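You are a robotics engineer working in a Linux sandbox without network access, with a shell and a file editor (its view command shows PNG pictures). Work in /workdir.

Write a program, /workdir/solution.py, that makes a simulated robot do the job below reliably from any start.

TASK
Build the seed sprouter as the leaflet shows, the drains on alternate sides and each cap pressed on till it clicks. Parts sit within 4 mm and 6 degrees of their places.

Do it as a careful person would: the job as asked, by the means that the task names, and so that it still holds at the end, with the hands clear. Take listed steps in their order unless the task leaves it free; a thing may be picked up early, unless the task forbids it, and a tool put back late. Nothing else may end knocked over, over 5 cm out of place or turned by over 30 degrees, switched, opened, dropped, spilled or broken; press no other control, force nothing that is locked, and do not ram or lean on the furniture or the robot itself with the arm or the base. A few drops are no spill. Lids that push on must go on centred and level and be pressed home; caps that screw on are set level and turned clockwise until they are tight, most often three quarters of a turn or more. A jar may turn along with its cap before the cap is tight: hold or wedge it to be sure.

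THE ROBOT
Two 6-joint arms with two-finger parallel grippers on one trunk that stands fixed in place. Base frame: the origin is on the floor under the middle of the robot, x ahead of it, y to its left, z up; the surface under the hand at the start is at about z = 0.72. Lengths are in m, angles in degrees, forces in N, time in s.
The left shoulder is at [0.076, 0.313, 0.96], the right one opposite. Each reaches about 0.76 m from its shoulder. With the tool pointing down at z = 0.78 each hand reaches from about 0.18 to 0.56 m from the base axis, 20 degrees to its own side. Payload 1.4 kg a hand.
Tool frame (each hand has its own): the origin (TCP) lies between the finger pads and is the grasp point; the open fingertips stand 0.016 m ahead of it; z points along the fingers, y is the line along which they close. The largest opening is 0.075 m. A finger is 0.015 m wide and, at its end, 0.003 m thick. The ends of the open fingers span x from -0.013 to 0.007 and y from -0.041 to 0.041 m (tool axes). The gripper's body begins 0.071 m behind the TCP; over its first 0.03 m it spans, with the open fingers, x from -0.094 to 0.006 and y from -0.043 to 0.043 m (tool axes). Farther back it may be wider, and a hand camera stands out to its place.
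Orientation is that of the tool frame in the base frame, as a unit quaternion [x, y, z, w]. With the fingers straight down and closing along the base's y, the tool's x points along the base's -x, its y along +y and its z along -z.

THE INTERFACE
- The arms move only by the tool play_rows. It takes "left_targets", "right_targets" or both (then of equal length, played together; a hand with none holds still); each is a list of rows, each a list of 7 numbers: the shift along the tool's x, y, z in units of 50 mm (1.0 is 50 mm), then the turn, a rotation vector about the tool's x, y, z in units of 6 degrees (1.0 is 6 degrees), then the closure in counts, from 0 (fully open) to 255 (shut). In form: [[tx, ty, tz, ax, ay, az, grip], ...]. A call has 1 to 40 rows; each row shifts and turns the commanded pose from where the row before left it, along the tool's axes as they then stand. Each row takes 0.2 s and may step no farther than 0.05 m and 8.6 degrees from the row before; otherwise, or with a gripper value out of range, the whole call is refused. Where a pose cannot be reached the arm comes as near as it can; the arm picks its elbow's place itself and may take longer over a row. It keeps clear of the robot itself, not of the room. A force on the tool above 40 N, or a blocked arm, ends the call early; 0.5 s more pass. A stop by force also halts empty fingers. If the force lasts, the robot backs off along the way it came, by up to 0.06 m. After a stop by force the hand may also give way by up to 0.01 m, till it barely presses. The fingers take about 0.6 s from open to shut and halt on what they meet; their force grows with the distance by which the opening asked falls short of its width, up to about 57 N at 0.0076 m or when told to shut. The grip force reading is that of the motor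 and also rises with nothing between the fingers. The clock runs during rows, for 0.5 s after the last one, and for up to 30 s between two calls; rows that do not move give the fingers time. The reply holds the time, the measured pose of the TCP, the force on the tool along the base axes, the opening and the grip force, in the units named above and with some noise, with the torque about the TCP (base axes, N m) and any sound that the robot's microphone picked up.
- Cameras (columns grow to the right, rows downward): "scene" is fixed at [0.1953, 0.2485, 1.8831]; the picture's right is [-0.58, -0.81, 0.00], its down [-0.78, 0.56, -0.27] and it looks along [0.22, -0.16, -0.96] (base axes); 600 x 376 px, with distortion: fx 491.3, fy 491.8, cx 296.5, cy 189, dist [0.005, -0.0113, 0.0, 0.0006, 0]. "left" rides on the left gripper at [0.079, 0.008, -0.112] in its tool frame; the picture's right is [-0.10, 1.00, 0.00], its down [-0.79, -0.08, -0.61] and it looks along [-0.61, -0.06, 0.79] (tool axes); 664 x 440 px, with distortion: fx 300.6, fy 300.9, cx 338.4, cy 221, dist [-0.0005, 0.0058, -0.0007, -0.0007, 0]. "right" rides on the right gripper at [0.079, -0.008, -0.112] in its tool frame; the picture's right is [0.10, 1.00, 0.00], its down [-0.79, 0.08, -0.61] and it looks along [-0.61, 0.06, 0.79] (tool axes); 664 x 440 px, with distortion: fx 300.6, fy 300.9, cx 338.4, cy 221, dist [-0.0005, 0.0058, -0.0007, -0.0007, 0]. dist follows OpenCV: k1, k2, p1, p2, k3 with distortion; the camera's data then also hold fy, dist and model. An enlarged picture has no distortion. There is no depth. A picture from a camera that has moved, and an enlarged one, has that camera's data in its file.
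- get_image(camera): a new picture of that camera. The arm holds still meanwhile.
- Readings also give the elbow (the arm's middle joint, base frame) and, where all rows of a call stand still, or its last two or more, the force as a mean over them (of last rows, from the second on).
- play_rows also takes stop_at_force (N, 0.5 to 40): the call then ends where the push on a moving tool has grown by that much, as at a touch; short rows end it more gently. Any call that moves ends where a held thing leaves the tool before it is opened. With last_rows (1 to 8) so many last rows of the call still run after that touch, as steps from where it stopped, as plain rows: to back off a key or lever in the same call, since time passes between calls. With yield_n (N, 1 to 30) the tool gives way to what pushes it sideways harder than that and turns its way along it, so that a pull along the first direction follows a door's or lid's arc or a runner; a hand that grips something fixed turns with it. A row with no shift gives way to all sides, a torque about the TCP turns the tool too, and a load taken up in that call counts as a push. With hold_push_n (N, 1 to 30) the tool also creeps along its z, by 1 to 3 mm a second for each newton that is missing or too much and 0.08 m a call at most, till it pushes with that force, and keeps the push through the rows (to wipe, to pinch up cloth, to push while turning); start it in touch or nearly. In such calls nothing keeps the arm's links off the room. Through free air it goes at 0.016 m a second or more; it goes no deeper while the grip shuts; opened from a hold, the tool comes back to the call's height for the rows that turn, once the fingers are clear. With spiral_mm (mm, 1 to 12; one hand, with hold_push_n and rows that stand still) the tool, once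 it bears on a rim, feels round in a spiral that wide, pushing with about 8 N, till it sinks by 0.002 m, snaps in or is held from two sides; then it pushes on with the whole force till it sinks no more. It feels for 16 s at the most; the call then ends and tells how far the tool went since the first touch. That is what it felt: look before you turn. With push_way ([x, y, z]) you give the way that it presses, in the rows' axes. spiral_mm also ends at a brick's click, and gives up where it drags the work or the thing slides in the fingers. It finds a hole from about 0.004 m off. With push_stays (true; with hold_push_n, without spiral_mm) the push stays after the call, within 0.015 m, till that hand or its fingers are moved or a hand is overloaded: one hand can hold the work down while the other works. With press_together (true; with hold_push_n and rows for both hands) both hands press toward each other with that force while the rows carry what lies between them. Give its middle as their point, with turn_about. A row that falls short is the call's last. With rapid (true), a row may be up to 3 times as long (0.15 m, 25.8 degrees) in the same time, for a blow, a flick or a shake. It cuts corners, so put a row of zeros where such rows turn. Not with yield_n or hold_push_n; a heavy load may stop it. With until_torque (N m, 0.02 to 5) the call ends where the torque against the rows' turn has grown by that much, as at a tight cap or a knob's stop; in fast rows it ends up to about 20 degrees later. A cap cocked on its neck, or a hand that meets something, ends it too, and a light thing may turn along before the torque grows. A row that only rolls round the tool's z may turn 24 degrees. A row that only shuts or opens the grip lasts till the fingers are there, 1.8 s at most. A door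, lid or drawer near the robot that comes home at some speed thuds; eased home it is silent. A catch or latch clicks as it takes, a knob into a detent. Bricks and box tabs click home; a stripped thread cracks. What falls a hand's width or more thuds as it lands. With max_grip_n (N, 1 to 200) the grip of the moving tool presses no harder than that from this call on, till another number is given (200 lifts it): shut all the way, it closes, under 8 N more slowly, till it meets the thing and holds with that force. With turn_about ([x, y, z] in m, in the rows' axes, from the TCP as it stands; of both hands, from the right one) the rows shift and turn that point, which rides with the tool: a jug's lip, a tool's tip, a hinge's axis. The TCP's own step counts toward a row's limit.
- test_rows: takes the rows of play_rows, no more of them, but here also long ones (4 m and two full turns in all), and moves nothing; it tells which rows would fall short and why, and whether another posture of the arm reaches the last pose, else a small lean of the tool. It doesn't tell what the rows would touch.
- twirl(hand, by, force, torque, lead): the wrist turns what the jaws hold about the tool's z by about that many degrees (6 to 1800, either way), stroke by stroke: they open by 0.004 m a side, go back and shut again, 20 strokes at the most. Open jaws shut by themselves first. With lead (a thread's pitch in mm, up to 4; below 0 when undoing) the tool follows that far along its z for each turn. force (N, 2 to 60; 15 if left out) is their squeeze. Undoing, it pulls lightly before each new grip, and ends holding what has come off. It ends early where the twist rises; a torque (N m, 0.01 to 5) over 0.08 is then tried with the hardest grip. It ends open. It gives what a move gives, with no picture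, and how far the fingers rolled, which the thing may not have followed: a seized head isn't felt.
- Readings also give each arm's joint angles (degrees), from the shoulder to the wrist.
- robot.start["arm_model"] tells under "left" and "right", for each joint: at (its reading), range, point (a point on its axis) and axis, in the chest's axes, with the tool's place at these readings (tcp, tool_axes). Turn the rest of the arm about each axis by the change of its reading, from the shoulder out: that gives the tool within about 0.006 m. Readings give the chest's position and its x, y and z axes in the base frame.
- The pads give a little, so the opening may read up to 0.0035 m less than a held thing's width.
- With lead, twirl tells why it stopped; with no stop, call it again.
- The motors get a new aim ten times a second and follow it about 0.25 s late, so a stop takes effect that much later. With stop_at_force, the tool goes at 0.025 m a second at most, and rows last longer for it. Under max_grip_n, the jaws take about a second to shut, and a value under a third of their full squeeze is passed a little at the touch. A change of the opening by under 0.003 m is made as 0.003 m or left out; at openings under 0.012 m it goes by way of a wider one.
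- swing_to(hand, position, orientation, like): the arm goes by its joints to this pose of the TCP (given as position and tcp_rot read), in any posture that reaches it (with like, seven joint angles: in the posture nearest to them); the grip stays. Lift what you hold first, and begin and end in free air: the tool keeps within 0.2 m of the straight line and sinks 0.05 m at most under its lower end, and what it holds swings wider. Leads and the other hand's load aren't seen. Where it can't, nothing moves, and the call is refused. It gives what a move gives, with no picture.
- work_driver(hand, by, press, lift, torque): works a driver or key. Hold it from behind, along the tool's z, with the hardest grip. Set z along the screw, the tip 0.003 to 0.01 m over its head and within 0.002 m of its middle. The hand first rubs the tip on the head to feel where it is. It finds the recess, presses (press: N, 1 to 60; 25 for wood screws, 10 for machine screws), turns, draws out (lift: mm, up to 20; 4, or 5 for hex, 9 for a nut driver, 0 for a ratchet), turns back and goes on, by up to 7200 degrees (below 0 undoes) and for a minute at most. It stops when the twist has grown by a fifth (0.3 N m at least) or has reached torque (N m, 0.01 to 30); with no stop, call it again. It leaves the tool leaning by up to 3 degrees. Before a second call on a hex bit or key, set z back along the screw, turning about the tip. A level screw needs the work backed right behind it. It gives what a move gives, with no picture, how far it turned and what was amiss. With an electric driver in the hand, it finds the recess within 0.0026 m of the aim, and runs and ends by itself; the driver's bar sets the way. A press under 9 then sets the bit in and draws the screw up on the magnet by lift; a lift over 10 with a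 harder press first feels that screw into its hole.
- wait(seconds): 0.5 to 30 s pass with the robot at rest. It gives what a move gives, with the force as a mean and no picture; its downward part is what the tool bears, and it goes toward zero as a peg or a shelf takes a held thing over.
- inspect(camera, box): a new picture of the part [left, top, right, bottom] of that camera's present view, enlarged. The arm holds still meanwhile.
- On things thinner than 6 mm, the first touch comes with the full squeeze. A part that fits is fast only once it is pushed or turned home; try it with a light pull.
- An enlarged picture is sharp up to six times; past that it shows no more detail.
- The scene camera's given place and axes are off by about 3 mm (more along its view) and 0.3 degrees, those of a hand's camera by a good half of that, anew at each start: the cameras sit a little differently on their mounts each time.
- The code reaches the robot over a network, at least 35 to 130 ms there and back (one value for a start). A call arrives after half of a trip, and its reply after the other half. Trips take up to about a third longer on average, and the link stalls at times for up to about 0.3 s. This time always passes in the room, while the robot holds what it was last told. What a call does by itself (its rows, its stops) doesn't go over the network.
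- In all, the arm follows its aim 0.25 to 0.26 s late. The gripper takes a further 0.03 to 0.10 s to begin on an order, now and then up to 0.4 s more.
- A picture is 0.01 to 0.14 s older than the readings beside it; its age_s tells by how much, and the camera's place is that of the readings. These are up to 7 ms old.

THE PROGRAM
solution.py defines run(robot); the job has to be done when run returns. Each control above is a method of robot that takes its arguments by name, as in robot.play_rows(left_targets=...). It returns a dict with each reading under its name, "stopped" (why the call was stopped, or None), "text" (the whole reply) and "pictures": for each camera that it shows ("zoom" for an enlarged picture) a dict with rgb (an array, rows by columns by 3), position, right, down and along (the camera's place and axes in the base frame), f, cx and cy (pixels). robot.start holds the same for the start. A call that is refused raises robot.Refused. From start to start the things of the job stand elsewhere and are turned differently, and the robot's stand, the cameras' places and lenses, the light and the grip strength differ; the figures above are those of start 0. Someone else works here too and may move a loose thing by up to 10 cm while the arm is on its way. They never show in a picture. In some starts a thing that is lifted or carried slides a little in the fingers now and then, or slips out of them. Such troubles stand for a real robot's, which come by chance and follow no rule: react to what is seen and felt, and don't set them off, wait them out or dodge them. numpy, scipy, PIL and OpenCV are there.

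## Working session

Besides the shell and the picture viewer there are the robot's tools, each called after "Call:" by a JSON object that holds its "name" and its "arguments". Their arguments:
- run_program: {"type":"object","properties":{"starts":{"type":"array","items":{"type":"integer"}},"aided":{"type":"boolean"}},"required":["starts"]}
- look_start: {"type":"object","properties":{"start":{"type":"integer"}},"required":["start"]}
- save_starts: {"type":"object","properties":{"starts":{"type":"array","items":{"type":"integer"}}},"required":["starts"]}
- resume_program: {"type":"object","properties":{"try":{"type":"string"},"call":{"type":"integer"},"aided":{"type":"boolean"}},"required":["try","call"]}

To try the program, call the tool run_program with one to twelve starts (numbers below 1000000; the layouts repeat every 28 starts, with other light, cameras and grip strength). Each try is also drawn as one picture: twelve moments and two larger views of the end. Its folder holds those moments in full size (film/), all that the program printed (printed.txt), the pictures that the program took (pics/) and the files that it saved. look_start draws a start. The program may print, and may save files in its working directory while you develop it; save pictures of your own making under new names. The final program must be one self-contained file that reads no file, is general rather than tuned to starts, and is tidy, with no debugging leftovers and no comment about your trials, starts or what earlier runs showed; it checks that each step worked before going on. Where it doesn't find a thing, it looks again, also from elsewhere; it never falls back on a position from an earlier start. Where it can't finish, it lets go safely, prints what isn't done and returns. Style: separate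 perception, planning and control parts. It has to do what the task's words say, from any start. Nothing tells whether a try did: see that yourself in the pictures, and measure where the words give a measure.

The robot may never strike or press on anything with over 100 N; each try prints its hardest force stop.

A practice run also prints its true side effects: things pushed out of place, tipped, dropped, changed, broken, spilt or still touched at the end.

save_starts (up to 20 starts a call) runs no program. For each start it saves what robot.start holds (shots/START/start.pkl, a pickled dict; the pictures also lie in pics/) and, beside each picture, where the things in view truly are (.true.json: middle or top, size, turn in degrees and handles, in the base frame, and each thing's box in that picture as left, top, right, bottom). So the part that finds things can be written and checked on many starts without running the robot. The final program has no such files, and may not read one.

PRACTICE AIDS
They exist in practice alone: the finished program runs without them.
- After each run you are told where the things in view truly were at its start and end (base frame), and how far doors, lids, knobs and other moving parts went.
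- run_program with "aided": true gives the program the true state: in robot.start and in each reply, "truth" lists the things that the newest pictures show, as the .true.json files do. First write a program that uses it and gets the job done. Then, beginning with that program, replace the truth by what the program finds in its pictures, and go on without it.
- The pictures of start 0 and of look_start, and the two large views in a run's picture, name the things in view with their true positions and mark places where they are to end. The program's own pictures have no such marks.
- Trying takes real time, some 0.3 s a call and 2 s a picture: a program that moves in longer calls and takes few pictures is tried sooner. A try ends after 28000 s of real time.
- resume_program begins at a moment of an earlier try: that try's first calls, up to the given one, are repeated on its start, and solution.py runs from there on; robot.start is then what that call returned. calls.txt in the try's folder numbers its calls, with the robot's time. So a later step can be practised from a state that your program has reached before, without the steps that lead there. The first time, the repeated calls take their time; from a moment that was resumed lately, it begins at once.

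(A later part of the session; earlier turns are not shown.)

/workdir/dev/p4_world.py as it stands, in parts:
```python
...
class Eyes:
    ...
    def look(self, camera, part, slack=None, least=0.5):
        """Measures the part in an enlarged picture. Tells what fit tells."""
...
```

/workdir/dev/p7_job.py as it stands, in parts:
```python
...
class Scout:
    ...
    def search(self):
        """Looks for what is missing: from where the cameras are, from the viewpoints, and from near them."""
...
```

Call:
{"name": "run_program", "arguments": {"starts": [4,5,6,7,8,9,10,11,12,28,29,31]}}

```text
start 4: the program ran to its end; ended at 269 s after 268 calls; force stops 0; side effects: none; picture: runs/017_start4/film.png
truly, at the start (base frame, m): green seed tray middle [0.254, 0.091, 0.741], turned 12.0 degrees; white tray divider middle [0.33, -0.352, 0.739], turned -121.0 degrees; green seed tray middle [0.358, 0.318, 0.741], turned -96.0 degrees; white tray divider middle [0.31, -0.386, 0.739], turned -121.0 degrees; green seed tray middle [0.415, 0.487, 0.741], turned -72.0 degrees; white tray divider middle [0.289, -0.421, 0.739], turned -121.0 degrees; blue water tray middle [0.422, -0.215, 0.741], turned -90.0 degrees; sprouter lid middle [0.603, -0.191, 0.74], turned 91.0 degrees; red siphon cap middle [0.489, 0.262, 0.73], turned 176.0 degrees; red siphon cap middle [0.568, 0.167, 0.73], turned -39.0 degrees; red siphon cap middle [0.425, 0.056, 0.73], turned -55.0 degrees; red siphon cap middle [0.487, 0.154, 0.73], turned -40.0 degrees; yellow vent cap middle [0.586, 0.055, 0.728], turned 91.0 degrees; white drip dish middle [0.422, -0.05, 0.743], turned -90.0 degrees; divider holder middle [0.31, -0.386, 0.728], turned -121.0 degrees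; froth sieve middle [0.397, -0.55, 0.734], turned -90.0 degrees
truly, at the end (base frame, m): green seed tray middle [0.254, 0.091, 0.741], turned 12.0 degrees; white tray divider middle [0.421, -0.049, 0.781], turned -90.0 degrees; green seed tray middle [0.421, -0.049, 0.78], turned -90.0 degrees; white tray divider middle [0.308, -0.39, 0.739], turned -122.0 degrees; green seed tray middle [0.415, 0.487, 0.741], turned -72.0 degrees; white tray divider middle [0.287, -0.424, 0.739], turned -121.0 degrees; blue water tray middle [0.422, -0.215, 0.741], turned -90.0 degrees; sprouter lid middle [0.603, -0.191, 0.74], turned 91.0 degrees; red siphon cap middle [0.489, 0.262, 0.73], turned 176.0 degrees; red siphon cap middle [0.568, 0.167, 0.73], turned -39.0 degrees; red siphon cap middle [0.425, 0.056, 0.73], turned -55.0 degrees; red siphon cap middle [0.487, 0.154, 0.73], turned -40.0 degrees; yellow vent cap middle [0.586, 0.055, 0.728], turned 91.0 degrees; divider holder middle [0.308, -0.389, 0.728], turned -122.0 degrees; froth sieve middle [0.397, -0.55, 0.734], turned -90.0 degrees; feed hopper middle [0.517, -0.55, 0.741], turned -90.0 degrees
the seed tray is not where it was
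the divider does not line up
the siphon cap is not where it was
the siphon cap is not where it was
the siphon cap is not where it was
the siphon cap is not where it was
the siphon cap is not where it was
the siphon cap is not where it was
the siphon cap is not where it was
the siphon cap is not where it was
the siphon cap is not where it was
the siphon cap is not where it was
the siphon cap is not where it was
the siphon cap is not where it was
the siphon cap is not where it was
the siphon cap is not where it was
Not done: siphon cap, seed tray, divider, siphon cap, seed tray, divider, siphon cap, water tray, siphon cap, lid, vent cap

start 5: the program ran to its end; ended at 837 s after 696 calls; force stops 0; side effects: none; picture: runs/017_start5/film.png
truly, at the start (base frame, m): green seed tray middle [0.453, 0.259, 0.741], turned -89.0 degrees; white tray divider middle [0.44, -0.227, 0.739], turned -94.0 degrees; green seed tray middle [0.341, 0.448, 0.741], turned 97.0 degrees; white tray divider middle [0.437, -0.267, 0.739], turned -94.0 degrees; green seed tray middle [0.333, 0.618, 0.741], turned -11.0 degrees; white tray divider middle [0.434, -0.307, 0.739], turned -94.0 degrees; blue water tray middle [0.432, -0.068, 0.741], turned -93.0 degrees; sprouter lid middle [0.793, -0.2, 0.74], turned -21.0 degrees; red siphon cap middle [0.694, 0.508, 0.73], turned 6.0 degrees; red siphon cap middle [0.465, 0.489, 0.73], turned 83.0 degrees; red siphon cap middle [0.467, 0.435, 0.73], turned 23.0 degrees; red siphon cap middle [0.685, 0.47, 0.73], turned -107.0 degrees; yellow vent cap middle [0.615, 0.177, 0.728], turned -56.0 degrees; white drip dish middle [0.472, 0.1, 0.743], turned -90.0 degrees; divider holder middle [0.437, -0.267,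 0.728], turned -94.0 degrees
truly, at the end (base frame, m): green seed tray middle [0.472, 0.097, 0.78], turned -87.0 degrees; green seed tray middle [0.472, 0.097, 0.815], turned 93.0 degrees; green seed tray middle [0.473, 0.098, 0.85], turned -87.0 degrees; blue water tray middle [0.474, 0.098, 0.885], turned 93.0 degrees; sprouter lid middle [0.475, 0.098, 0.919], turned 3.0 degrees; red siphon cap middle [0.472, 0.131, 0.885], turned -6.0 degrees; red siphon cap middle [0.471, 0.13, 0.815], turned -19.0 degrees; red siphon cap middle [0.473, 0.064, 0.78], turned 11.0 degrees; red siphon cap middle [0.475, 0.065, 0.85], turned -135.0 degrees; yellow vent cap middle [0.475, 0.098, 0.938], turned -38.0 degrees; froth sieve middle [0.447, -0.4, 0.734], turned -90.0 degrees; divider holder middle [0.437, -0.267, 0.728], turned -94.0 degrees; juicer lid middle [0.472, -0.532, 0.768], turned 90.0 degrees; feed hopper middle [0.567, -0.4, 0.741], turned -90.0 degrees; white drip dish middle [0.471, 0.097, 0.743], turned -87.0 degrees; grey pulp cup middle [0.452, -0.665, 0.767], turned -90.0 degrees
the siphon cap does not go in
the siphon cap does not go in
The sprouter is built.

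start 6: the program ran to its end; ended at 797 s after 679 calls; force stops 0; side effects: none; picture: runs/017_start6/film.png
truly, at the start (base frame, m): green seed tray middle [0.251, 0.119, 0.741], turned -122.0 degrees; white tray divider middle [0.492, -0.269, 0.739], turned -63.0 degrees; green seed tray middle [0.435, 0.336, 0.741], turned 47.0 degrees; white tray divider middle [0.51, -0.305, 0.739], turned -63.0 degrees; green seed tray middle [0.403, 0.521, 0.741], turned -7.0 degrees; white tray divider middle [0.529, -0.34, 0.739], turned -63.0 degrees; blue water tray middle [0.415, -0.146, 0.741], turned -90.0 degrees; sprouter lid middle [0.582, -0.03, 0.74], turned -10.0 degrees; red siphon cap middle [0.571, 0.588, 0.73], turned 136.0 degrees; red siphon cap middle [0.712, 0.334, 0.73], turned -105.0 degrees; red siphon cap middle [0.538, 0.076, 0.73], turned 176.0 degrees; red siphon cap middle [0.554, 0.477, 0.73], turned 85.0 degrees; yellow vent cap middle [0.55, 0.188, 0.728], turned 119.0 degrees; white drip dish middle [0.422, 0.0, 0.743], turned -90.0 degrees; divider holder middle [0.51, -0.305, 0.728], turned -63.0 degrees; froth sieve middle [0.397, -0.5, 0.734], turned -90.0 degrees
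truly, at the end (base frame, m): green seed tray middle [0.423, -0.001, 0.78], turned -90.0 degrees; white tray divider middle [0.423, 0.0, 0.781], turned -90.0 degrees; green seed tray middle [0.424, -0.001, 0.815], turned 90.0 degrees; white tray divider middle [0.424, 0.0, 0.816], turned -90.0 degrees; green seed tray middle [0.424, 0.0, 0.85], turned -90.0 degrees; white tray divider middle [0.425, 0.0, 0.851], turned -90.0 degrees; blue water tray middle [0.425, 0.0, 0.885], turned 90.0 degrees; sprouter lid middle [0.426, 0.0, 0.919], turned 0.0 degrees; red siphon cap middle [0.425, 0.033, 0.885], turned -89.0 degrees; red siphon cap middle [0.424, 0.032, 0.815], turned -94.0 degrees; yellow vent cap middle [0.426, 0.0, 0.938], turned 88.0 degrees; froth sieve middle [0.397, -0.5, 0.734], turned -90.0 degrees; divider holder middle [0.51, -0.305, 0.728], turned -63.0 degrees; feed hopper middle [0.517, -0.5, 0.741], turned -90.0 degrees; juicer lid middle [0.422, -0.632, 0.768], turned 90.0 degrees; white drip dish middle [0.422, 0.0, 0.743], turned -90.0 degrees
the seed tray does not sit right
The sprouter is built.

start 7: the program ran to its end; ended at 692 s after 593 calls; force stops 0; side effects: none; picture: runs/017_start7/film.png
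truly, at the start (base frame, m): green seed tray middle [0.434, 0.28, 0.741], turned -10.0 degrees; white tray divider middle [0.476, -0.194, 0.739], turned -89.0 degrees; green seed tray middle [0.496, 0.447, 0.741], turned -1.0 degrees; white tray divider middle [0.476, -0.234, 0.739], turned -89.0 degrees; green seed tray middle [0.412, 0.629, 0.741], turned -130.0 degrees; white tray divider middle [0.477, -0.274, 0.739], turned -89.0 degrees; blue water tray middle [0.434, -0.074, 0.741], turned -84.0 degrees; sprouter lid middle [0.734, -0.194, 0.74], turned -60.0 degrees; red siphon cap middle [0.598, 0.36, 0.73], turned -17.0 degrees; red siphon cap middle [0.648, 0.147, 0.73], turned -9.0 degrees; red siphon cap middle [0.582, 0.241, 0.73], turned 113.0 degrees; red siphon cap middle [0.539, 0.249, 0.73], turned -127.0 degrees; yellow vent cap middle [0.711, 0.417, 0.728], turned 161.0 degrees; juicer lid middle [0.472, -0.532, 0.768], turned 90.0 degrees; froth sieve middle [0.447, -0.4, 0.734], turned -90.0 degrees; grey pulp cup middle [0.452, -0.665, 0.767], turned -90.0 degrees
truly, at the end (base frame, m): green seed tray middle [0.474, 0.099, 0.85], turned -90.0 degrees; white tray divider middle [0.475, 0.099, 0.851], turned -90.0 degrees; green seed tray middle [0.473, 0.099, 0.78], turned -90.0 degrees; white tray divider middle [0.474, 0.099, 0.816], turned -90.0 degrees; green seed tray middle [0.474, 0.099, 0.815], turned 90.0 degrees; white tray divider middle [0.473, 0.1, 0.781], turned -90.0 degrees; blue water tray middle [0.475, 0.099, 0.885], turned 90.0 degrees; sprouter lid middle [0.475, 0.099, 0.919], turned 0.0 degrees; red siphon cap middle [0.475, 0.132, 0.885], turned 36.0 degrees; red siphon cap middle [0.474, 0.132, 0.815],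 turned 112.0 degrees; red siphon cap middle [0.473, 0.066, 0.78], turned 157.0 degrees; yellow vent cap middle [0.475, 0.099, 0.938], turned 116.0 degrees; froth sieve middle [0.447, -0.4, 0.734], turned -90.0 degrees; divider holder middle [0.476, -0.234, 0.728], turned -89.0 degrees; juicer lid middle [0.472, -0.532, 0.768], turned 90.0 degrees; feed hopper middle [0.567, -0.4, 0.741], turned -90.0 degrees
The sprouter is built.

start 8: the program ran to its end; ended at 753 s after 648 calls; force stops 0; side effects: none; picture: runs/017_start8/film.png
truly, at the start (base frame, m): green seed tray middle [0.432, 0.176, 0.741], turned -175.0 degrees; white tray divider middle [0.342, -0.242, 0.739], turned -111.0 degrees; green seed tray middle [0.408, 0.332, 0.741], turned -87.0 degrees; white tray divider middle [0.327, -0.279, 0.739], turned -111.0 degrees; green seed tray middle [0.341, 0.508, 0.741], turned 38.0 degrees; white tray divider middle [0.313, -0.316, 0.739], turned -111.0 degrees; blue water tray middle [0.494, -0.177, 0.741], turned 177.0 degrees; sprouter lid middle [0.613, -0.356, 0.74], turned 166.0 degrees; red siphon cap middle [0.542, 0.327, 0.73], turned -175.0 degrees; red siphon cap middle [0.758, 0.289, 0.73], turned -35.0 degrees; red siphon cap middle [0.599, 0.108, 0.73], turned 141.0 degrees; red siphon cap middle [0.598, 0.411, 0.73], turned -74.0 degrees; yellow vent cap middle [0.53, 0.377, 0.728], turned 44.0 degrees; white drip dish middle [0.422, 0.0, 0.743], turned -90.0 degrees; divider holder middle [0.327, -0.279, 0.728], turned -111.0 degrees
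truly, at the end (base frame, m): green seed tray middle [0.423, -0.001, 0.815], turned 90.0 degrees; green seed tray middle [0.423, -0.001, 0.78], turned -90.0 degrees; green seed tray middle [0.424, -0.001, 0.85], turned -90.0 degrees; blue water tray middle [0.425, -0.001, 0.885], turned 90.0 degrees; sprouter lid middle [0.425, -0.001, 0.919], turned -180.0 degrees; red siphon cap middle [0.423, -0.034, 0.78], turned -174.0 degrees; red siphon cap middle [0.425, 0.032, 0.885], turned -19.0 degrees; red siphon cap middle [0.423, 0.032, 0.815], turned 80.0 degrees; red siphon cap middle [0.424, -0.034, 0.85], turned -179.0 degrees; yellow vent cap middle [0.425, -0.001, 0.938], turned -19.0 degrees; divider holder middle [0.328, -0.278, 0.728], turned -112.0 degrees; froth sieve middle [0.397, -0.5, 0.734], turned -90.0 degrees; feed hopper middle [0.517, -0.5, 0.741], turned -90.0 degrees; juicer lid middle [0.422, -0.632, 0.768], turned 90.0 degrees; white drip dish middle [0.422, 0.0, 0.743], turned -90.0 degrees
the vent cap has been moved
The sprouter is built.

start 9: the program ran to its end; ended at 764 s after 655 calls; force stops 0; side effects: none; picture: runs/017_start9/film.png
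truly, at the start (base frame, m): green seed tray middle [0.529, 0.133, 0.741], turned -90.0 degrees; white tray divider middle [0.408, -0.363, 0.739], turned -71.0 degrees; green seed tray middle [0.531, 0.32, 0.741], turned -10.0 degrees; white tray divider middle [0.421, -0.401, 0.739], turned -71.0 degrees; green seed tray middle [0.231, 0.406, 0.741], turned -29.0 degrees; white tray divider middle [0.433, -0.439, 0.739], turned -71.0 degrees; blue water tray middle [0.377, -0.213, 0.741], turned -107.0 degrees; sprouter lid middle [0.599, -0.37, 0.74], turned -105.0 degrees; red siphon cap middle [0.493, 0.477, 0.73], turned -55.0 degrees; red siphon cap middle [0.301, 0.179, 0.73], turned -60.0 degrees; red siphon cap middle [0.622, -0.024, 0.73], turned 25.0 degrees; red siphon cap middle [0.399, 0.235, 0.73], turned -108.0 degrees; yellow vent cap middle [0.654, 0.389, 0.728], turned -83.0 degrees; white drip dish middle [0.422, -0.05, 0.743], turned -90.0 degrees
truly, at the end (base frame, m): green seed tray middle [0.422, -0.052, 0.78], turned -89.0 degrees; green seed tray middle [0.423, -0.053, 0.815], turned 91.0 degrees; green seed tray middle [0.423, -0.053, 0.85], turned -89.0 degrees; white tray divider middle [0.423, -0.053, 0.851], turned -89.0 degrees; blue water tray middle [0.423, -0.054, 0.885], turned 91.0 degrees; sprouter lid middle [0.424, -0.055, 0.919], turned -89.0 degrees; red siphon cap middle [0.423, -0.086, 0.85], turned -19.0 degrees; yellow vent cap middle [0.424, -0.055, 0.938], turned -156.0 degrees; divider holder middle [0.421, -0.403, 0.728], turned -72.0 degrees; froth sieve middle [0.397, -0.55, 0.734], turned -90.0 degrees; feed hopper middle [0.517, -0.55, 0.741], turned -90.0 degrees; white drip dish middle [0.421, -0.051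, 0.743], turned -89.0 degrees; juicer lid middle [0.422, -0.682, 0.768], turned 90.0 degrees
the siphon cap does not go in
The sprouter is built.

start 10: the program ran to its end; ended at 777 s after 655 calls; force stops 0; side effects: none; picture: runs/017_start10/film.png
truly, at the start (base frame, m): green seed tray middle [0.44, 0.16, 0.741], turned -84.0 degrees; white tray divider middle [0.352, -0.358, 0.739], turned -112.0 degrees; green seed tray middle [0.603, 0.35, 0.741], turned 51.0 degrees; white tray divider middle [0.337, -0.395, 0.739], turned -112.0 degrees; green seed tray middle [0.304, 0.418, 0.741], turned 129.0 degrees; white tray divider middle [0.322, -0.432, 0.739], turned -112.0 degrees; blue water tray middle [0.633, -0.37, 0.741], turned -73.0 degrees; sprouter lid middle [0.59, -0.122, 0.74], turned -21.0 degrees; red siphon cap middle [0.654, 0.184, 0.73], turned 163.0 degrees; red siphon cap middle [0.299, -0.072, 0.73], turned -19.0 degrees; red siphon cap middle [0.481, 0.049, 0.73], turned -21.0 degrees; red siphon cap middle [0.225, -0.022, 0.73], turned -69.0 degrees; yellow vent cap middle [0.576, 0.098, 0.728], turned -112.0 degrees; divider holder middle [0.337, -0.395, 0.728], turned -112.0 degrees; white drip dish middle [0.422, -0.05, 0.743], turned -90.0 degrees; froth sieve middle [0.397, -0.55, 0.734], turned -90.0 degrees
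truly, at the end (base frame, m): green seed tray middle [0.422, -0.049, 0.78], turned -90.0 degrees; green seed tray middle [0.423, -0.049, 0.815], turned 90.0 degrees; green seed tray middle [0.423, -0.049, 0.85], turned -90.0 degrees; blue water tray middle [0.422, -0.048, 0.885], turned 90.0 degrees; sprouter lid middle [0.422, -0.049, 0.919], turned 0.0 degrees; red siphon cap middle [0.423, -0.082, 0.85], turned 116.0 degrees; yellow vent cap middle [0.422, -0.049, 0.938], turned -142.0 degrees; divider holder middle [0.337, -0.396, 0.728], turned -113.0 degrees; froth sieve middle [0.397, -0.55, 0.734], turned -90.0 degrees; feed hopper middle [0.517, -0.55, 0.741], turned -90.0 degrees; white drip dish middle [0.422, -0.05, 0.743], turned -90.0 degrees; juicer lid middle [0.422, -0.682, 0.768], turned 90.0 degrees
the siphon cap is not where it was
The sprouter is built.

start 11: the program ran to its end; ended at 774 s after 691 calls; force stops 0; side effects: none; picture: runs/017_start11/film.png
truly, at the start (base frame, m): green seed tray middle [0.269, 0.142, 0.741], turned -91.0 degrees; white tray divider middle [0.394, -0.266, 0.739], turned -118.0 degrees; green seed tray middle [0.372, 0.33, 0.741], turned -168.0 degrees; white tray divider middle [0.376, -0.301, 0.739], turned -118.0 degrees; green seed tray middle [0.416, 0.563, 0.741], turned 159.0 degrees; white tray divider middle [0.357, -0.336, 0.739], turned -118.0 degrees; blue water tray middle [0.374, -0.12, 0.741], turned 178.0 degrees; sprouter lid middle [0.628, -0.217, 0.74], turned 0.0 degrees; red siphon cap middle [0.661, 0.248, 0.73], turned -54.0 degrees; red siphon cap middle [0.505, 0.436, 0.73], turned -143.0 degrees; red siphon cap middle [0.545, 0.142, 0.73],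 turned 151.0 degrees; red siphon cap middle [0.588, 0.4, 0.73], turned -123.0 degrees; yellow vent cap middle [0.538, 0.389, 0.728], turned 87.0 degrees; white drip dish middle [0.422, 0.05, 0.743], turned -90.0 degrees; divider holder middle [0.376, -0.301, 0.728], turned -118.0 degrees
truly, at the end (base frame, m): green seed tray middle [0.423, 0.049, 0.78], turned -90.0 degrees; green seed tray middle [0.424, 0.049, 0.815], turned 90.0 degrees; green seed tray middle [0.425, 0.05, 0.85], turned -90.0 degrees; blue water tray middle [0.425, 0.051, 0.885], turned 90.0 degrees; sprouter lid middle [0.425, 0.051, 0.919], turned 0.0 degrees; red siphon cap middle [0.424, 0.082, 0.815], turned -143.0 degrees; red siphon cap middle [0.425, 0.017, 0.85], turned 163.0 degrees; yellow vent cap middle [0.425, 0.051, 0.938], turned 43.0 degrees; divider holder middle [0.376, -0.301, 0.728], turned -118.0 degrees; froth sieve middle [0.397, -0.45, 0.734], turned -90.0 degrees; feed hopper middle [0.517, -0.45, 0.741], turned -90.0 degrees; juicer lid middle [0.422, -0.582, 0.768], turned 90.0 degrees; white drip dish middle [0.422, 0.05, 0.743], turned -90.0 degrees
the siphon cap is not where it was
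the vent cap has been moved
the seed tray does not line up
the siphon cap does not go in
the siphon cap does not go in
The sprouter is built.

start 12: the program ran to its end; ended at 1191 s after 1139 calls; force stops 3, the hardest at 40 N; side effects: none; picture: runs/017_start12/film.png
truly, at the start (base frame, m): green seed tray middle [0.46, 0.266, 0.741], turned -81.0 degrees; white tray divider middle [0.44, -0.178, 0.739], turned -82.0 degrees; green seed tray middle [0.528, 0.44, 0.741], turned 80.0 degrees; white tray divider middle [0.446, -0.218, 0.739], turned -82.0 degrees; green seed tray middle [0.531, 0.61, 0.741], turned -103.0 degrees; white tray divider middle [0.451, -0.257, 0.739], turned -82.0 degrees; blue water tray middle [0.446, -0.063, 0.741], turned -91.0 degrees; sprouter lid middle [0.644, -0.099, 0.74], turned -86.0 degrees; red siphon cap middle [0.654, 0.461, 0.73], turned -37.0 degrees; red siphon cap middle [0.621, 0.329, 0.73], turned -91.0 degrees; red siphon cap middle [0.699, 0.488, 0.73], turned -77.0 degrees; red siphon cap middle [0.641, 0.536, 0.73], turned 177.0 degrees; yellow vent cap middle [0.248, 0.523, 0.728], turned 169.0 degrees; white drip dish middle [0.472, 0.1, 0.743], turned -90.0 degrees; divider holder middle [0.446, -0.218, 0.728], turned -82.0 degrees; froth sieve middle [0.447, -0.4, 0.734], turned -90.0 degrees
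truly, at the end (base frame, m): green seed tray middle [0.473, 0.095, 0.78], turned -91.0 degrees; white tray divider middle [0.348, 0.117, 0.724], turned -178.0 degrees; green seed tray middle [0.528, 0.44, 0.741], turned 80.0 degrees; white tray divider middle [0.352, 0.084, 0.724], turned -178.0 degrees; green seed tray middle [0.531, 0.61, 0.741], turned -103.0 degrees; white tray divider middle [0.33, 0.09, 0.721], turned -178.0 degrees; blue water tray middle [0.446, -0.063, 0.741], turned -91.0 degrees; sprouter lid middle [0.644, -0.099, 0.74], turned -86.0 degrees; red siphon cap middle [0.654, 0.461, 0.73], turned -37.0 degrees; red siphon cap middle [0.621, 0.329, 0.73], turned -91.0 degrees; red siphon cap middle [0.699, 0.488, 0.73], turned -77.0 degrees; red siphon cap middle [0.641, 0.536, 0.73], turned 177.0 degrees; yellow vent cap middle [0.248, 0.523, 0.728], turned 169.0 degrees; froth sieve middle [0.447, -0.4, 0.734], turned -90.0 degrees; divider holder middle [0.445, -0.217, 0.728], turned -82.0 degrees; juicer lid middle [0.472, -0.532, 0.768], turned 90.0 degrees
the seed tray is not where it was
the seed tray does not sit right
the seed tray is not seen in the fingers as expected
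the seed tray does not sit right
the seed tray does not sit right
the divider holder is not where it was
the seed tray is not where it was
the left arm was stopped: stopped in row 3 (right hand): the force on the tool passed its limit at 40 N (the readings are from after the stop); the commanded pose is now the measured one
the seed tray is not where it was
the right arm was stopped: stopped in row 7 (right hand): the force on the tool passed its limit at 40 N (the readings are from after the stop); the commanded pose is now the measured one
the right arm was stopped: stopped in row 1 (right hand): the force on the tool passed its limit at 40 N (the readings are from after the stop); the commanded pose is now the measured one
the divider is not where it was
the divider holder is not where it was
the seed tray is not where it was
the seed tray is not where it was
the divider does not line up
the divider is not where it was
the divider does not line up
Not done: divider, siphon cap, seed tray, divider, siphon cap, seed tray, divider, siphon cap, water tray, siphon cap, lid, vent cap

start 28: the program ran to its end; ended at 952 s after 834 calls; force stops 0; side effects: none; picture: runs/017_start28/film.png
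truly, at the start (base frame, m): green seed tray middle [0.468, 0.275, 0.741], turned -12.0 degrees; white tray divider middle [0.423, -0.263, 0.739], turned -109.0 degrees; green seed tray middle [0.606, 0.548, 0.741], turned 59.0 degrees; white tray divider middle [0.41, -0.301, 0.739], turned -109.0 degrees; green seed tray middle [0.263, 0.524, 0.741], turned 140.0 degrees; white tray divider middle [0.397, -0.339, 0.739], turned -109.0 degrees; blue water tray middle [0.39, -0.117, 0.741], turned -80.0 degrees; sprouter lid middle [0.588, -0.196, 0.74], turned -88.0 degrees; red siphon cap middle [0.305, 0.185, 0.73], turned 46.0 degrees; red siphon cap middle [0.559, 0.148, 0.73], turned 58.0 degrees; red siphon cap middle [0.49, 0.438, 0.73], turned 102.0 degrees; red siphon cap middle [0.558, 0.054, 0.73], turned -55.0 degrees; yellow vent cap middle [0.6, 0.269, 0.728], turned 163.0 degrees; divider holder middle [0.41, -0.301, 0.728], turned -109.0 degrees; white drip dish middle [0.422, 0.05, 0.743], turned -90.0 degrees; froth sieve middle [0.397, -0.45, 0.734], turned -90.0 degrees
truly, at the end (base frame, m): green seed tray middle [0.423, 0.05, 0.78], turned -90.0 degrees; green seed tray middle [0.424, 0.049, 0.85], turned -90.0 degrees; green seed tray middle [0.423, 0.049, 0.815], turned 90.0 degrees; blue water tray middle [0.423, 0.049, 0.885], turned 90.0 degrees; sprouter lid middle [0.423, 0.05, 0.919], turned -90.0 degrees; red siphon cap middle [0.423, 0.082, 0.885], turned 92.0 degrees; red siphon cap middle [0.424, 0.016, 0.85], turned -25.0 degrees; yellow vent cap middle [0.423, 0.05, 0.938], turned 133.0 degrees; divider holder middle [0.409, -0.303, 0.728], turned -109.0 degrees; froth sieve middle [0.397, -0.45, 0.734], turned -90.0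 degrees; feed hopper middle [0.517, -0.45, 0.741], turned -90.0 degrees; juicer lid middle [0.422, -0.582, 0.768], turned 90.0 degrees; white drip dish middle [0.422, 0.05, 0.743], turned -90.0 degrees
the seed tray does not sit right
the siphon cap is not seen in the fingers as expected
the siphon cap is not seen in the fingers as expected
the siphon cap is not seen in the fingers as expected
the siphon cap is not seen in the fingers as expected
the siphon cap is not where it was
the siphon cap does not go in
The sprouter is built.

start 29: the program ran to its end; ended at 812 s after 680 calls; force stops 0; side effects: none; picture: runs/017_start29/film.png
truly, at the start (base frame, m): green seed tray middle [0.34, 0.209, 0.741], turned -88.0 degrees; white tray divider middle [0.328, -0.254, 0.739], turned -96.0 degrees; green seed tray middle [0.427, 0.371, 0.741], turned -90.0 degrees; white tray divider middle [0.324, -0.293, 0.739], turned -96.0 degrees; green seed tray middle [0.322, 0.552, 0.741], turned 109.0 degrees; white tray divider middle [0.32, -0.333, 0.739], turned -96.0 degrees; blue water tray middle [0.375, -0.123, 0.741], turned -88.0 degrees; sprouter lid middle [0.693, -0.201, 0.74], turned -90.0 degrees; red siphon cap middle [0.657, 0.492, 0.73], turned -124.0 degrees; red siphon cap middle [0.6, 0.165, 0.73], turned -166.0 degrees; red siphon cap middle [0.543, 0.129, 0.73], turned -76.0 degrees; yellow vent cap middle [0.531, 0.412, 0.728], turned 95.0 degrees; white drip dish middle [0.422, 0.05, 0.743], turned -90.0 degrees; divider holder middle [0.324, -0.293, 0.728], turned -96.0 degrees
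truly, at the end (base frame, m): green seed tray middle [0.423, 0.049, 0.78], turned -90.0 degrees; green seed tray middle [0.424, 0.049, 0.85], turned -90.0 degrees; green seed tray middle [0.423, 0.049, 0.815], turned 90.0 degrees; blue water tray middle [0.425, 0.049, 0.885], turned 90.0 degrees; sprouter lid middle [0.425, 0.048, 0.919], turned -90.0 degrees; yellow vent cap middle [0.425, 0.048, 0.938], turned 49.0 degrees; divider holder middle [0.325, -0.292, 0.728], turned -96.0 degrees; froth sieve middle [0.397, -0.45, 0.734], turned -90.0 degrees; feed hopper middle [0.517, -0.45, 0.741], turned -90.0 degrees; juicer lid middle [0.422, -0.582, 0.768], turned 90.0 degrees; white drip dish middle [0.422, 0.05, 0.743], turned -90.0 degrees
the vent cap has been moved
the divider holder has been moved
the right arm was stopped: stopped in row 7 (right hand): the held thing left the tool; the commanded pose is now the measured one
the vent cap is not where it was
The sprouter is built.

start 31: the program ran to its end; ended at 830 s after 682 calls; force stops 0; side effects: none; picture: runs/017_start31/film.png
truly, at the start (base frame, m): green seed tray middle [0.641, 0.058, 0.741], turned -169.0 degrees; white tray divider middle [0.435, -0.195, 0.739], turned -123.0 degrees; green seed tray middle [0.5, 0.377, 0.741], turned 60.0 degrees; white tray divider middle [0.414, -0.229, 0.739], turned -123.0 degrees; green seed tray middle [0.601, 0.564, 0.741], turned -110.0 degrees; white tray divider middle [0.392, -0.262, 0.739], turned -123.0 degrees; blue water tray middle [0.456, -0.056, 0.741], turned -95.0 degrees; sprouter lid middle [0.594, -0.233, 0.74], turned -92.0 degrees; red siphon cap middle [0.516, 0.23, 0.73], turned 78.0 degrees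; red siphon cap middle [0.627, 0.424, 0.73], turned 5.0 degrees; red siphon cap middle [0.565, 0.203, 0.73], turned -65.0 degrees; red siphon cap middle [0.256, 0.161, 0.73], turned -61.0 degrees; yellow vent cap middle [0.645, 0.294, 0.728], turned 78.0 degrees; froth sieve middle [0.447, -0.4, 0.734], turned -90.0 degrees; juicer lid middle [0.472, -0.532, 0.768], turned 90.0 degrees; divider holder middle [0.414, -0.229, 0.728], turned -123.0 degrees
truly, at the end (base frame, m): green seed tray middle [0.475, 0.099, 0.85], turned -90.0 degrees; green seed tray middle [0.473, 0.099, 0.78], turned -90.0 degrees; green seed tray middle [0.474, 0.099, 0.815], turned 90.0 degrees; blue water tray middle [0.475, 0.098, 0.885], turned 90.0 degrees; sprouter lid middle [0.476, 0.098, 0.919], turned -90.0 degrees; red siphon cap middle [0.475, 0.131, 0.885], turned 27.0 degrees; yellow vent cap middle [0.476, 0.098, 0.938], turned 47.0 degrees; froth sieve middle [0.447, -0.4, 0.734], turned -90.0 degrees; divider holder middle [0.415, -0.226, 0.728], turned -122.0 degrees; juicer lid middle [0.472, -0.532, 0.768], turned 90.0 degrees; feed hopper middle [0.567, -0.4, 0.741], turned -90.0 degrees; white drip dish middle [0.472, 0.1, 0.743], turned -90.0 degrees; grey pulp cup middle [0.452, -0.665, 0.767], turned -90.0 degrees
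the seed tray is not where it was
the right arm was stopped: stopped in row 6 (right hand): the held thing left the tool; the commanded pose is now the measured one
The sprouter is built.
```

```bash
cd /workdir
for s in 5 6 7 8 9 10 11 28 29 31; do echo $s $(grep -h "END stack" runs/017_start$s/trace.txt | cut -c22-) $(grep -h PLUMB runs/017_start$s/trace.txt | sed 's/.*PLUMB//; s/  */ /g'| tr -d '\n'); done; for s in 29 31; do grep -B4 "play.*left the tool" runs/017_start$s/trace.txt | cut -c1-140; done
```

```text
5 seed(1.4,0.1) seed(1.3,-0.1) seed(0.5,-0.2) wate(0.5,-1.0) lid(1.1,-0.1) [0. 0.] [-1.1 0. ] [-1.1 -0.1] [-0.6 -0.5] [-0.5 1.1]
6 seed(-2.4,-0.8) seed(-2.2,-1.0) seed(-1.7,-0.3) wate(-1.7,-0.1) lid(-1.6,1.8) [0. 0.] [0. 0.] [1.9 1.3] [2. 1.7] [2. 0.6] [2. 0.1]
7 seed(0.3,0.2) seed(0.4,-0.1) seed(1.1,-0.6) wate(3.3,-0.3) lid(3.4,0.4) [0. 0.] [-0.6 -0.4] [0. 0.2] [-1.6 1.2] [-2. 0.7]
8 seed(-0.9,-0.7) seed(-0.4,-0.5) seed(-0.7,-0.7) wate(0.7,0.2) lid(1.0,0.3) [0. 0.] [0.9 1.1] [0.5 0.7] [1.1 0.9] [-1. -0.4]
9 seed(0.4,0.4) seed(1.2,0.3) seed(1.9,-0.5) wate(3.4,-1.9) lid(3.3,-1.6) [0. 0.] [-0.2 0.3] [-1.3 -0.1] [-2. 0.4] [-2. 2.]
10 seed(-0.6,-0.4) seed(-0.8,0.2) seed(0.5,1.1) wate(-0.4,0.9) lid(-0.4,-0.0) [0. 0.] [1. 0.6] [ 1.5 -0.2] [-0.2 -1.7] [-1.2 -1.5]
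11 seed(-0.7,-1.1) seed(0.0,-0.2) seed(1.0,-0.4) wate(0.9,-0.2) lid(1.1,-1.0) [0. 0.] [ 0.3 -1.5] [0.3 0.1] [ 0. -0.2] [-1.1 0.5] [-0.9 0.1]
28 seed(0.2,-0.4) seed(0.4,-0.0) seed(0.7,0.2) wate(0.4,0.3) lid(1.4,0.8) [0. 0.] [0. 0.] [-0.3 0.6] [-0.3 -0. ] [-0.6 -0.7] [-0.3 -0.5]
29 seed(-0.6,-0.6) seed(0.5,-0.7) seed(1.7,-0.9) wate(2.4,0.1) lid(2.3,0.6) [0. 0.] [1.4 1. ] [-0.2 1.6] [-1.8 2. ] [-2. 0.8]
31 seed(2.1,-0.1) seed(2.9,0.1) seed(3.7,0.3) wate(3.3,0.3) lid(3.6,-0.1) [0. 0.] [-0. 0.9] [-0.7 0.7] [-1.6 0.4] [-2. -0.5]
 505  589.8    play r 7 d=33.2 g194 (549.0 -222.1 43.3) F [-2.2, 0.2, 1.0] o=18.4  
 506  589.8      fit r x1.4 water tray n131 m0.82 0.83 r0.77 [-0.4 -0.8 -0.2|-0.0 0.0 -0.1] sd [1.6 1.7 1.7|0.6 0.6 0.6]
 506  589.8      fit r x1.4 water tray n131 m0.82 0.83 r0.77 [-0.4 -0.8 -0.2|-0.1 0.0 -0.1] sd [4.6 4.6 1.7|0.6 0.7 2.9]
 507  591.4    play r 2 d=0.0 g255 (549.0 -222.1 43.2) F [-1.6, -1.5, 2.4] o=2.5  
 508  593.2    play r 8 d=70.0 g255 (547.9 -221.4 100.2) F [0.5, 0.2, -2.4] o=0.0  stopped in row 7 (right hand): the held thing left the to
 600  731.5      fit r x1.7 lid n85 m0.93 0.60 r0.00 [-0.9 -0.2 -0.2|-0.2 -0.0 -0.0] sd [1.8 1.8 1.7|0.7 0.7 0.7]
 601  733.6    play r 7 d=30.8 g95 (587.8 -236.6 36.2) F [-0.6, -0.4, 0.3] o=47.4  
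 602  733.6      fit r x1.6 lid n86 m0.91 0.61 r0.00 [-0.3 -0.1 -0.8|0.1 -0.2 -0.0] sd [1.5 1.5 1.5|0.6 0.6 0.6]
 603  735.0    play r 2 d=0.0 g255 (588.3 -237.0 35.9) F [-3.5, 0.7, 0.8] o=31.8  
 604  736.7    play r 8 d=70.0 g255 (588.2 -237.0 84.0) F [0.4, 0.2, -2.7] o=0.0  stopped in row 6 (right hand): the held thing left the too
```

```bash
cd /workdir; cat > low.sh <<'E'
#!/bin/bash
# low.sh run: the lowering of trays and lids
awk '/INSTALL/{t=($0~/INSTALL (seed|water|lid)/)} t&&/PLUMB/{print} t&&/LOWER/{f=1} f{print} /DONE|MISHAP/{f=0}' /workdir/runs/$1/trace.txt | sed 's/  */ /g; s/ sd \[.*//; s/ in hand.*//' | cut -d' ' -f2,4- | cut -c1-120
E
chmod +x low.sh; ./low.sh 017_start7 | tail -42
```

```text
341 fit r x2.7 seed tray n164 m0.97 0.68 r0.94 [0.2 0.0 0.4|-0.0 0.0 0.1]
341 let go at [0.7 -0.7 0.7|-0.0 0.0 0.0]
342 play l 2 d=0.0 g207 (471.6 164.6 148.2) F [-3.4, 1.1, -0.3] o=14.4 
342 loosen seed tray 1.0
343 play l 6 d=45.9 g207 (473.2 163.9 191.6) F [-0.3, -0.2, -2.5] o=14.4 
344 fit r x3.3 seed tray n44 m0.85 0.66 r0.00 [-0.2 -0.0 -0.3|0.0 0.1 -0.1]
344 fit r x3.3 seed tray n19 m0.84 0.57 r0.00 [0.4 2.6 -0.1|0.0 0.0 -0.6]
345 fit r x2.8 seed tray n176 m0.97 0.68 r0.94 [-0.0 -0.0 -0.1|0.0 0.3 0.1]
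346 fit l x1.7 seed tray n160 m0.92 0.89 r0.82 [-0.4 0.0 0.4|-0.0 0.0 -0.1]
346 DONE seed tray rel [0.6 -0.7 0.7|-0.0 0.3 0.1] at (477,91,109.3 y-90.8 t0.3)
471 PLUMB [-1.6 1.2]
477 LOWER from [0.1 0.5 10.3|0.0 -0.1 0.1]
478 play l 2 d=7.0 g255 (470.1 167.0 185.7) F [-0.2, -0.3, 0.4] o=2.4 
479 play l 2 d=5.1 g255 (469.0 167.5 181.5) F [3.8, -1.8, 4.5] o=2.4 
479 lowered [-0.6 1.3 -0.1|0.0 -0.2 0.1] lag 1.4
480 fit r x2.7 seed tray n33 m0.97 0.83 r0.00 [-0.2 0.2 0.1|-0.2 -0.1 -0.0]
480 fit r x2.7 water tray n161 m0.95 0.81 r0.79 [0.2 -0.4 0.0|-0.2 0.0 -0.1]
480 let go at [-0.4 0.9 -0.0|-0.1 -0.1 0.1]
481 play l 2 d=0.0 g207 (469.3 167.2 181.0) F [0.9, -0.6, 0.9] o=14.4 
481 loosen water tray 1.0
482 play l 6 d=45.9 g207 (471.6 165.7 224.4) F [1.2, 0.7, -1.3] o=14.4 
483 fit r x3.4 seed tray n44 m0.97 0.74 r0.00 [-0.3 0.0 0.1|-0.2 -0.0 0.0]
484 fit r x2.8 water tray n176 m0.96 0.80 r0.84 [0.0 -0.3 0.0|-0.0 0.1 -0.0]
485 fit l x1.8 water tray n157 m0.90 0.73 r0.77 [-0.0 0.3 0.1|-0.0 -0.1 0.0]
485 DONE water tray rel [-0.3 0.7 -0.1|-0.0 -0.0 0.1] at (477,92,144.4 y89.2 t0.2)
537 PLUMB [-2. 0.7]
544 LOWER from [-0.0 0.1 10.1|0.2 -0.0 0.2]
545 play r 2 d=7.0 g255 (469.2 95.5 219.2) F [-0.9, 0.0, 0.6] o=31.8 
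546 play r 2 d=4.1 g255 (467.5 97.4 216.1) F [2.7, 1.6, 1.6] o=31.8 
547 play r 2 d=2.0 g255 (467.7 97.6 215.6) F [1.6, 0.7, 1.7] o=31.8 
547 lowered [-0.8 2.2 -0.4|0.6 -0.4 0.4] lag 1.7
548 fit l x2.6 water tray n0 m0.00 0.85 r0.00 [-0.0 0.1 -0.0|0.0 0.0 0.0]
548 fit l x2.6 lid n80 m0.95 0.63 r0.00 [1.3 -1.8 0.2|-0.5 0.3 -0.1]
548 let go at [0.1 0.7 -0.1|0.3 -0.2 0.4]
549 play r 2 d=0.0 g119 (468.0 98.2 216.6) F [-2.4, -1.4, 0.3] o=39.9 
549 loosen lid 1.0
550 play r 6 d=47.8 g119 (469.4 100.4 260.1) F [0.2, -0.1, -1.5] o=39.9 
551 fit l x2.6 water tray n34 m0.93 0.86 r0.00 [-0.1 0.3 -0.2|-0.1 -0.1 0.0]
552 fit l x2.6 lid n104 m0.86 0.55 r0.00 [0.1 -0.2 -0.1|-0.2 0.2 -0.1]
552 fit l x2.6 lid n104 m0.86 0.55 r0.00 [0.1 -0.2 -0.1|-0.2 0.2 -0.1]
553 fit r x1.5 lid n67 m0.97 0.51 r0.00 [-1.0 0.7 2.0|-0.2 0.0 0.2]
553 DONE lid rel [0.1 0.6 0.1|0.1 0.0 0.4] at (479,92,179.4 y89.2 t0.1)
```

```bash
cd /workdir; python3 - <<'E'
import re,numpy as np
true={5:(4,1),6:(4,0),7:(3,-1),8:(3,-1),9:(3,-4),10:(0,1),11:(3,1),28:(1,0),29:(3,-2),31:(4,-2)}
for s,t in true.items():
    rel=[];lk=[]
    for l in open(f'runs/017_start{s}/trace.txt'):
        if 'lookout [' in l: look=np.array([float(x) for x in re.findall(r'-?\d+\.',l.split('lookout')[1])])
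        m=re.search(r'DONE (seed tray|water tray|lid) rel \[(\S+) (\S+)',l)
        if m: rel.append((float(m[2]),float(m[3]))); lk.append(look[:2]/np.linalg.norm(look[:2]))
    rel=np.array(rel); print(s,'sum',rel.sum(0).round(1),'true',t,'bias',(t-rel.sum(0)).round(1),'look',np.sum(lk,0).round(1),' '.join('(%.1f,%.1f)'%tuple(r) for r in rel))
E
```

```text
5 sum [-1.1  0.8] true (4, 1) bias [5.1 0.2] look [-2.1 -2.8] (0.8,-0.0) (-0.4,-0.2) (-1.1,0.1) (-0.3,-0.4) (-0.1,1.3)
6 sum [1.8 2.3] true (4, 0) bias [ 2.2 -2.3] look [-2.5 -0.9] (0.2,-0.2) (0.7,-0.1) (0.8,0.7) (-0.1,0.2) (0.2,1.7)
7 sum [0.9 0.3] true (3, -1) bias [ 2.1 -1.3] look [-2.5 -3.1] (0.5,0.1) (-0.0,-0.4) (0.6,-0.7) (-0.3,0.7) (0.1,0.6)
8 sum [1.3 1.3] true (3, -1) bias [ 1.7 -2.3] look [-1.2 -0.7] (-0.3,-0.4) (0.6,0.3) (-0.3,0.1) (1.2,1.1) (0.1,0.2)
9 sum [ 1.  -0.3] true (3, -4) bias [ 2.  -3.7] look [-1.3 -0.7] (-0.1,-0.3) (0.3,-0.1) (0.2,-0.1) (0.9,-0.6) (-0.3,0.8)
10 sum [-1.1 -0.5] true (0, 1) bias [1.1 1.5] look [-1.4 -1.1] (-1.0,-0.6) (-0.7,0.3) (0.9,0.7) (0.0,0.1) (-0.3,-1.0)
11 sum [-0.5  0.4] true (3, 1) bias [3.5 0.6] look [-2.  -1.1] (0.0,0.2) (0.0,-0.2) (0.4,0.1) (-0.7,0.8) (-0.2,-0.5)
28 sum [ 0.  -0.1] true (1, 0) bias [1.  0.1] look [-2.8 -2.2] (0.2,-0.7) (-0.1,0.0) (-0.1,0.1) (-0.7,0.0) (0.7,0.5)
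29 sum [0.3 0.5] true (3, -2) bias [ 2.7 -2.5] look [-1.9 -0.8] (-0.8,-0.5) (0.8,-0.3) (0.9,0.0) (-0.3,0.7) (-0.3,0.6)
31 sum [ 0.2 -0.5] true (4, -2) bias [ 3.8 -1.5] look [-1.9 -2.8] (0.5,-0.6) (0.4,-0.0) (0.4,0.3) (-1.0,-0.1) (-0.1,-0.1)
```

```bash
cd /workdir; for s in 7 9; do awk '/INSTALL/{t=($0~/INSTALL (siph|vent)/); if(t)k++} k>=4&&t&&/LOWER/{f=1} f{print} /DONE|MISHAP/{f=0}' runs/017_start$s/trace.txt | grep -v " fit " | sed 's/  */ /g; s/ sd \[.*//; s/ in hand.*//; s/F \[[^]]*\] drift/drift/; s/g255//; s/o=.*//' | cut -d' ' -f4- | cut -c1-120 | head -44; done
```

```text
LOWER from [-0.5 0.3 16.3|0.1 0.1 0.0]
play l 2 d=7.0  (467.1 134.1 184.3) F [-0.2, -0.1, 1.7] 
play l 2 d=7.0  (467.2 134.1 177.1) F [-0.3, 0.5, 0.7] 
play l 2 d=3.4  (468.2 134.2 174.9) F [1.1, -1.3, 3.6] 
lowered [1.2 -0.8 0.8|-0.2 -0.4 0.0] lag 1.8
play l 3 d=11.2  (468.0 134.2 174.0) F [-2.3, 1.1, 7.8] 
pushed 6.0 drift [-0.8 -0.3 -1.0|-0.2 -0.1 -0.2]
play l 3 d=8.8  (468.2 134.9 173.2) F [-2.4, 1.3, 9.3] 
pushed 9.5 drift [-0.6 0.4 -0.8|-0.1 0.1 0.0]
play l 3 d=8.6  (466.7 134.1 171.4) F [0.0, 0.1, 14.1] 
TEXT heard: snap
pushed 13.0 drift [-2.1 -0.4 -1.8|-0.1 0.3 -0.2]
play l 6 d=29.5  (469.9 135.7 173.5) F [-4.3, 1.3, 4.0] 
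pushed 0.0 drift [1.1 1.2 2.1|0.1 -0.4 0.1]
PRESSED clicked True
let go at [2.9 1.2 -0.4|-0.0 -1.0 0.0]
play l 2 d=0.0 g163 (469.7 134.7 171.9) F [0.1, 0.5, 0.9] 
loosen siphon cap 1.0
play l 7 d=55.5 g163 (471.7 133.4 223.6) F [1.1, -0.4, -0.9] 
loosen water tray 3.0
DONE siphon cap rel [0.0 0.0 0.0|0.0 0.0 0.0] at (480,124,155.2 y43.8 t0.2)
LOWER from [-0.1 0.1 13.4|0.1 -0.2 -0.0]
play l 2 d=7.0  (472.4 107.2 230.5) F [-0.5, 0.4, 0.8] 
play l 2 d=6.6  (473.7 107.0 225.9) F [0.0, 0.7, 2.8] 
lowered [0.4 -0.5 1.5|-0.1 -0.4 -0.0] lag 1.7
play l 5 d=22.7  (472.7 106.8 224.4) F [-2.5, 1.0, 6.2] 
pushed 6.0 drift [-1.5 -0.5 -1.5|-0.1 0.4 -0.0]
play l 3 d=15.3  (472.0 108.0 222.2) F [-1.9, 0.3, 8.7] 
TEXT heard: snap
pushed 9.5 drift [-2.2 0.7 -2.2|0.0 0.9 -0.2]
play l 7 d=37.5  (474.8 104.8 224.3) F [-2.6, 1.6, 6.2] 
pushed 0.0 drift [0.6 -2.5 2.1|-0.5 -0.4 -0.2]
PRESSED clicked True
let go at [1.5 -3.0 0.6|-0.7 -1.0 -0.0]
play l 2 d=0.0 g133 (474.9 105.7 221.8) F [-1.3, -0.6, 1.5] 
loosen vent cap 1.0
play l 6 d=44.6 g133 (475.6 105.2 264.2) F [0.2, -0.6, -1.3] 
DONE vent cap rel [0.0 0.0 0.0|0.0 0.0 0.0] at (479,92,209.3 y-45.8 t0.2)
LOWER from [1.2 -1.1 16.4|0.2 -0.1 0.0]
play l 2 d=7.0  (419.3 -81.0 161.5) F [-0.8, 0.2, 1.2] 
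play l 2 d=7.0  (420.4 -81.0 155.1) F [-0.4, -0.3, 1.2] 
play l 2 d=3.2  (420.3 -81.6 152.8) F [-0.9, 1.5, 4.8] 
lowered [0.5 -0.7 0.4|0.0 0.2 0.0] lag 1.2
play l 4 d=20.8  (418.9 -80.8 151.5) F [-1.1, 0.5, 7.8] 
pushed 6.0 drift [-1.7 1.1 -1.7|-0.4 0.3 -0.5]
play l 3 d=13.6  (418.6 -79.8 149.8) F [1.1, 1.1, 12.5] 
pushed 9.5 drift [-2.0 2.1 -1.7|-0.3 0.3 -0.3]
play l 3 d=13.5  (417.8 -79.0 147.7) F [-0.9, 1.9, 15.7] 
TEXT heard: snap
pushed 13.0 drift [-2.8 2.9 -2.1|0.4 0.9 -0.5]
play l 8 d=44.9  (419.4 -83.1 151.6) F [-0.1, 1.3, 8.4] 
pushed 0.0 drift [-1.2 -1.2 3.9|-1.2 -0.1 -0.7]
PRESSED clicked True
let go at [-0.2 -3.1 -0.0|-1.5 -0.3 -0.0]
play l 2 d=0.0 g163 (419.4 -82.8 152.7) F [-1.4, 0.5, -0.3] 
loosen siphon cap 1.0
play l 7 d=60.0 g163 (418.1 -81.8 204.5) F [0.4, -0.2, -2.0] 
DONE siphon cap rel [0.0 0.0 0.0|0.0 0.0 0.0] at (423,-78,120.3 y-44.6 t0.2)
LOWER from [-0.2 0.2 16.1|0.0 -0.4 0.0]
play l 2 d=7.0  (422.0 -16.1 194.9) F [1.2, 0.0, 1.3] 
play l 2 d=7.0  (421.6 -15.7 187.1) F [-1.4, 1.5, 2.3] 
play l 2 d=2.2  (422.0 -16.0 185.9) F [-0.7, -0.4, 1.8] 
play l 2 d=2.0  (421.7 -16.5 185.4) F [1.4, 0.9, 6.7] 
lowered [-0.2 -0.5 0.1|-0.2 -0.1 -0.0] lag 2.1
play l 3 d=12.2  (422.4 -15.1 184.3) F [-1.5, 0.6, 7.8] 
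pushed 6.0 drift [0.3 1.8 -1.2|-0.0 0.3 0.2]
play l 3 d=9.2  (421.2 -15.4 183.1) F [-0.4, 2.0, 14.1] 
pushed 9.5 drift [-0.9 1.5 -1.2|0.1 0.5 -0.0]
play l 3 d=9.1  (420.8 -13.5 181.3) F [1.4, -0.6, 16.3] 
TEXT heard: snap
pushed 13.0 drift [-1.3 3.4 -1.8|0.1 0.6 0.1]
play l 6 d=30.2  (421.5 -16.8 183.9) F [-3.5, 3.5, 7.4] 
pushed 0.0 drift [-0.6 0.1 2.6|-0.7 0.5 -0.0]
PRESSED clicked True
let go at [-0.4 -0.9 -0.4|-1.0 0.1 0.0]
play l 2 d=0.0 g163 (421.9 -16.4 185.5) F [0.0, -0.4, -0.5] 
loosen siphon cap 1.0
play l 7 d=59.2 g163 (424.4 -15.9 236.7) F [-1.0, 0.0, -2.0] 
DONE siphon cap rel [0.0 0.0 0.0|0.0 0.0 0.0] at (424,-13,155.0 y-164.1 t0.1)
LOWER from [0.1 -0.4 13.9|-0.2 -0.2 0.0]
play l 2 d=7.0  (418.9 -53.0 245.9) F [-2.5, 2.1, -1.0] 
play l 2 d=7.0  (420.0 -53.3 240.6) F [-0.4, 0.2, 4.9] 
```

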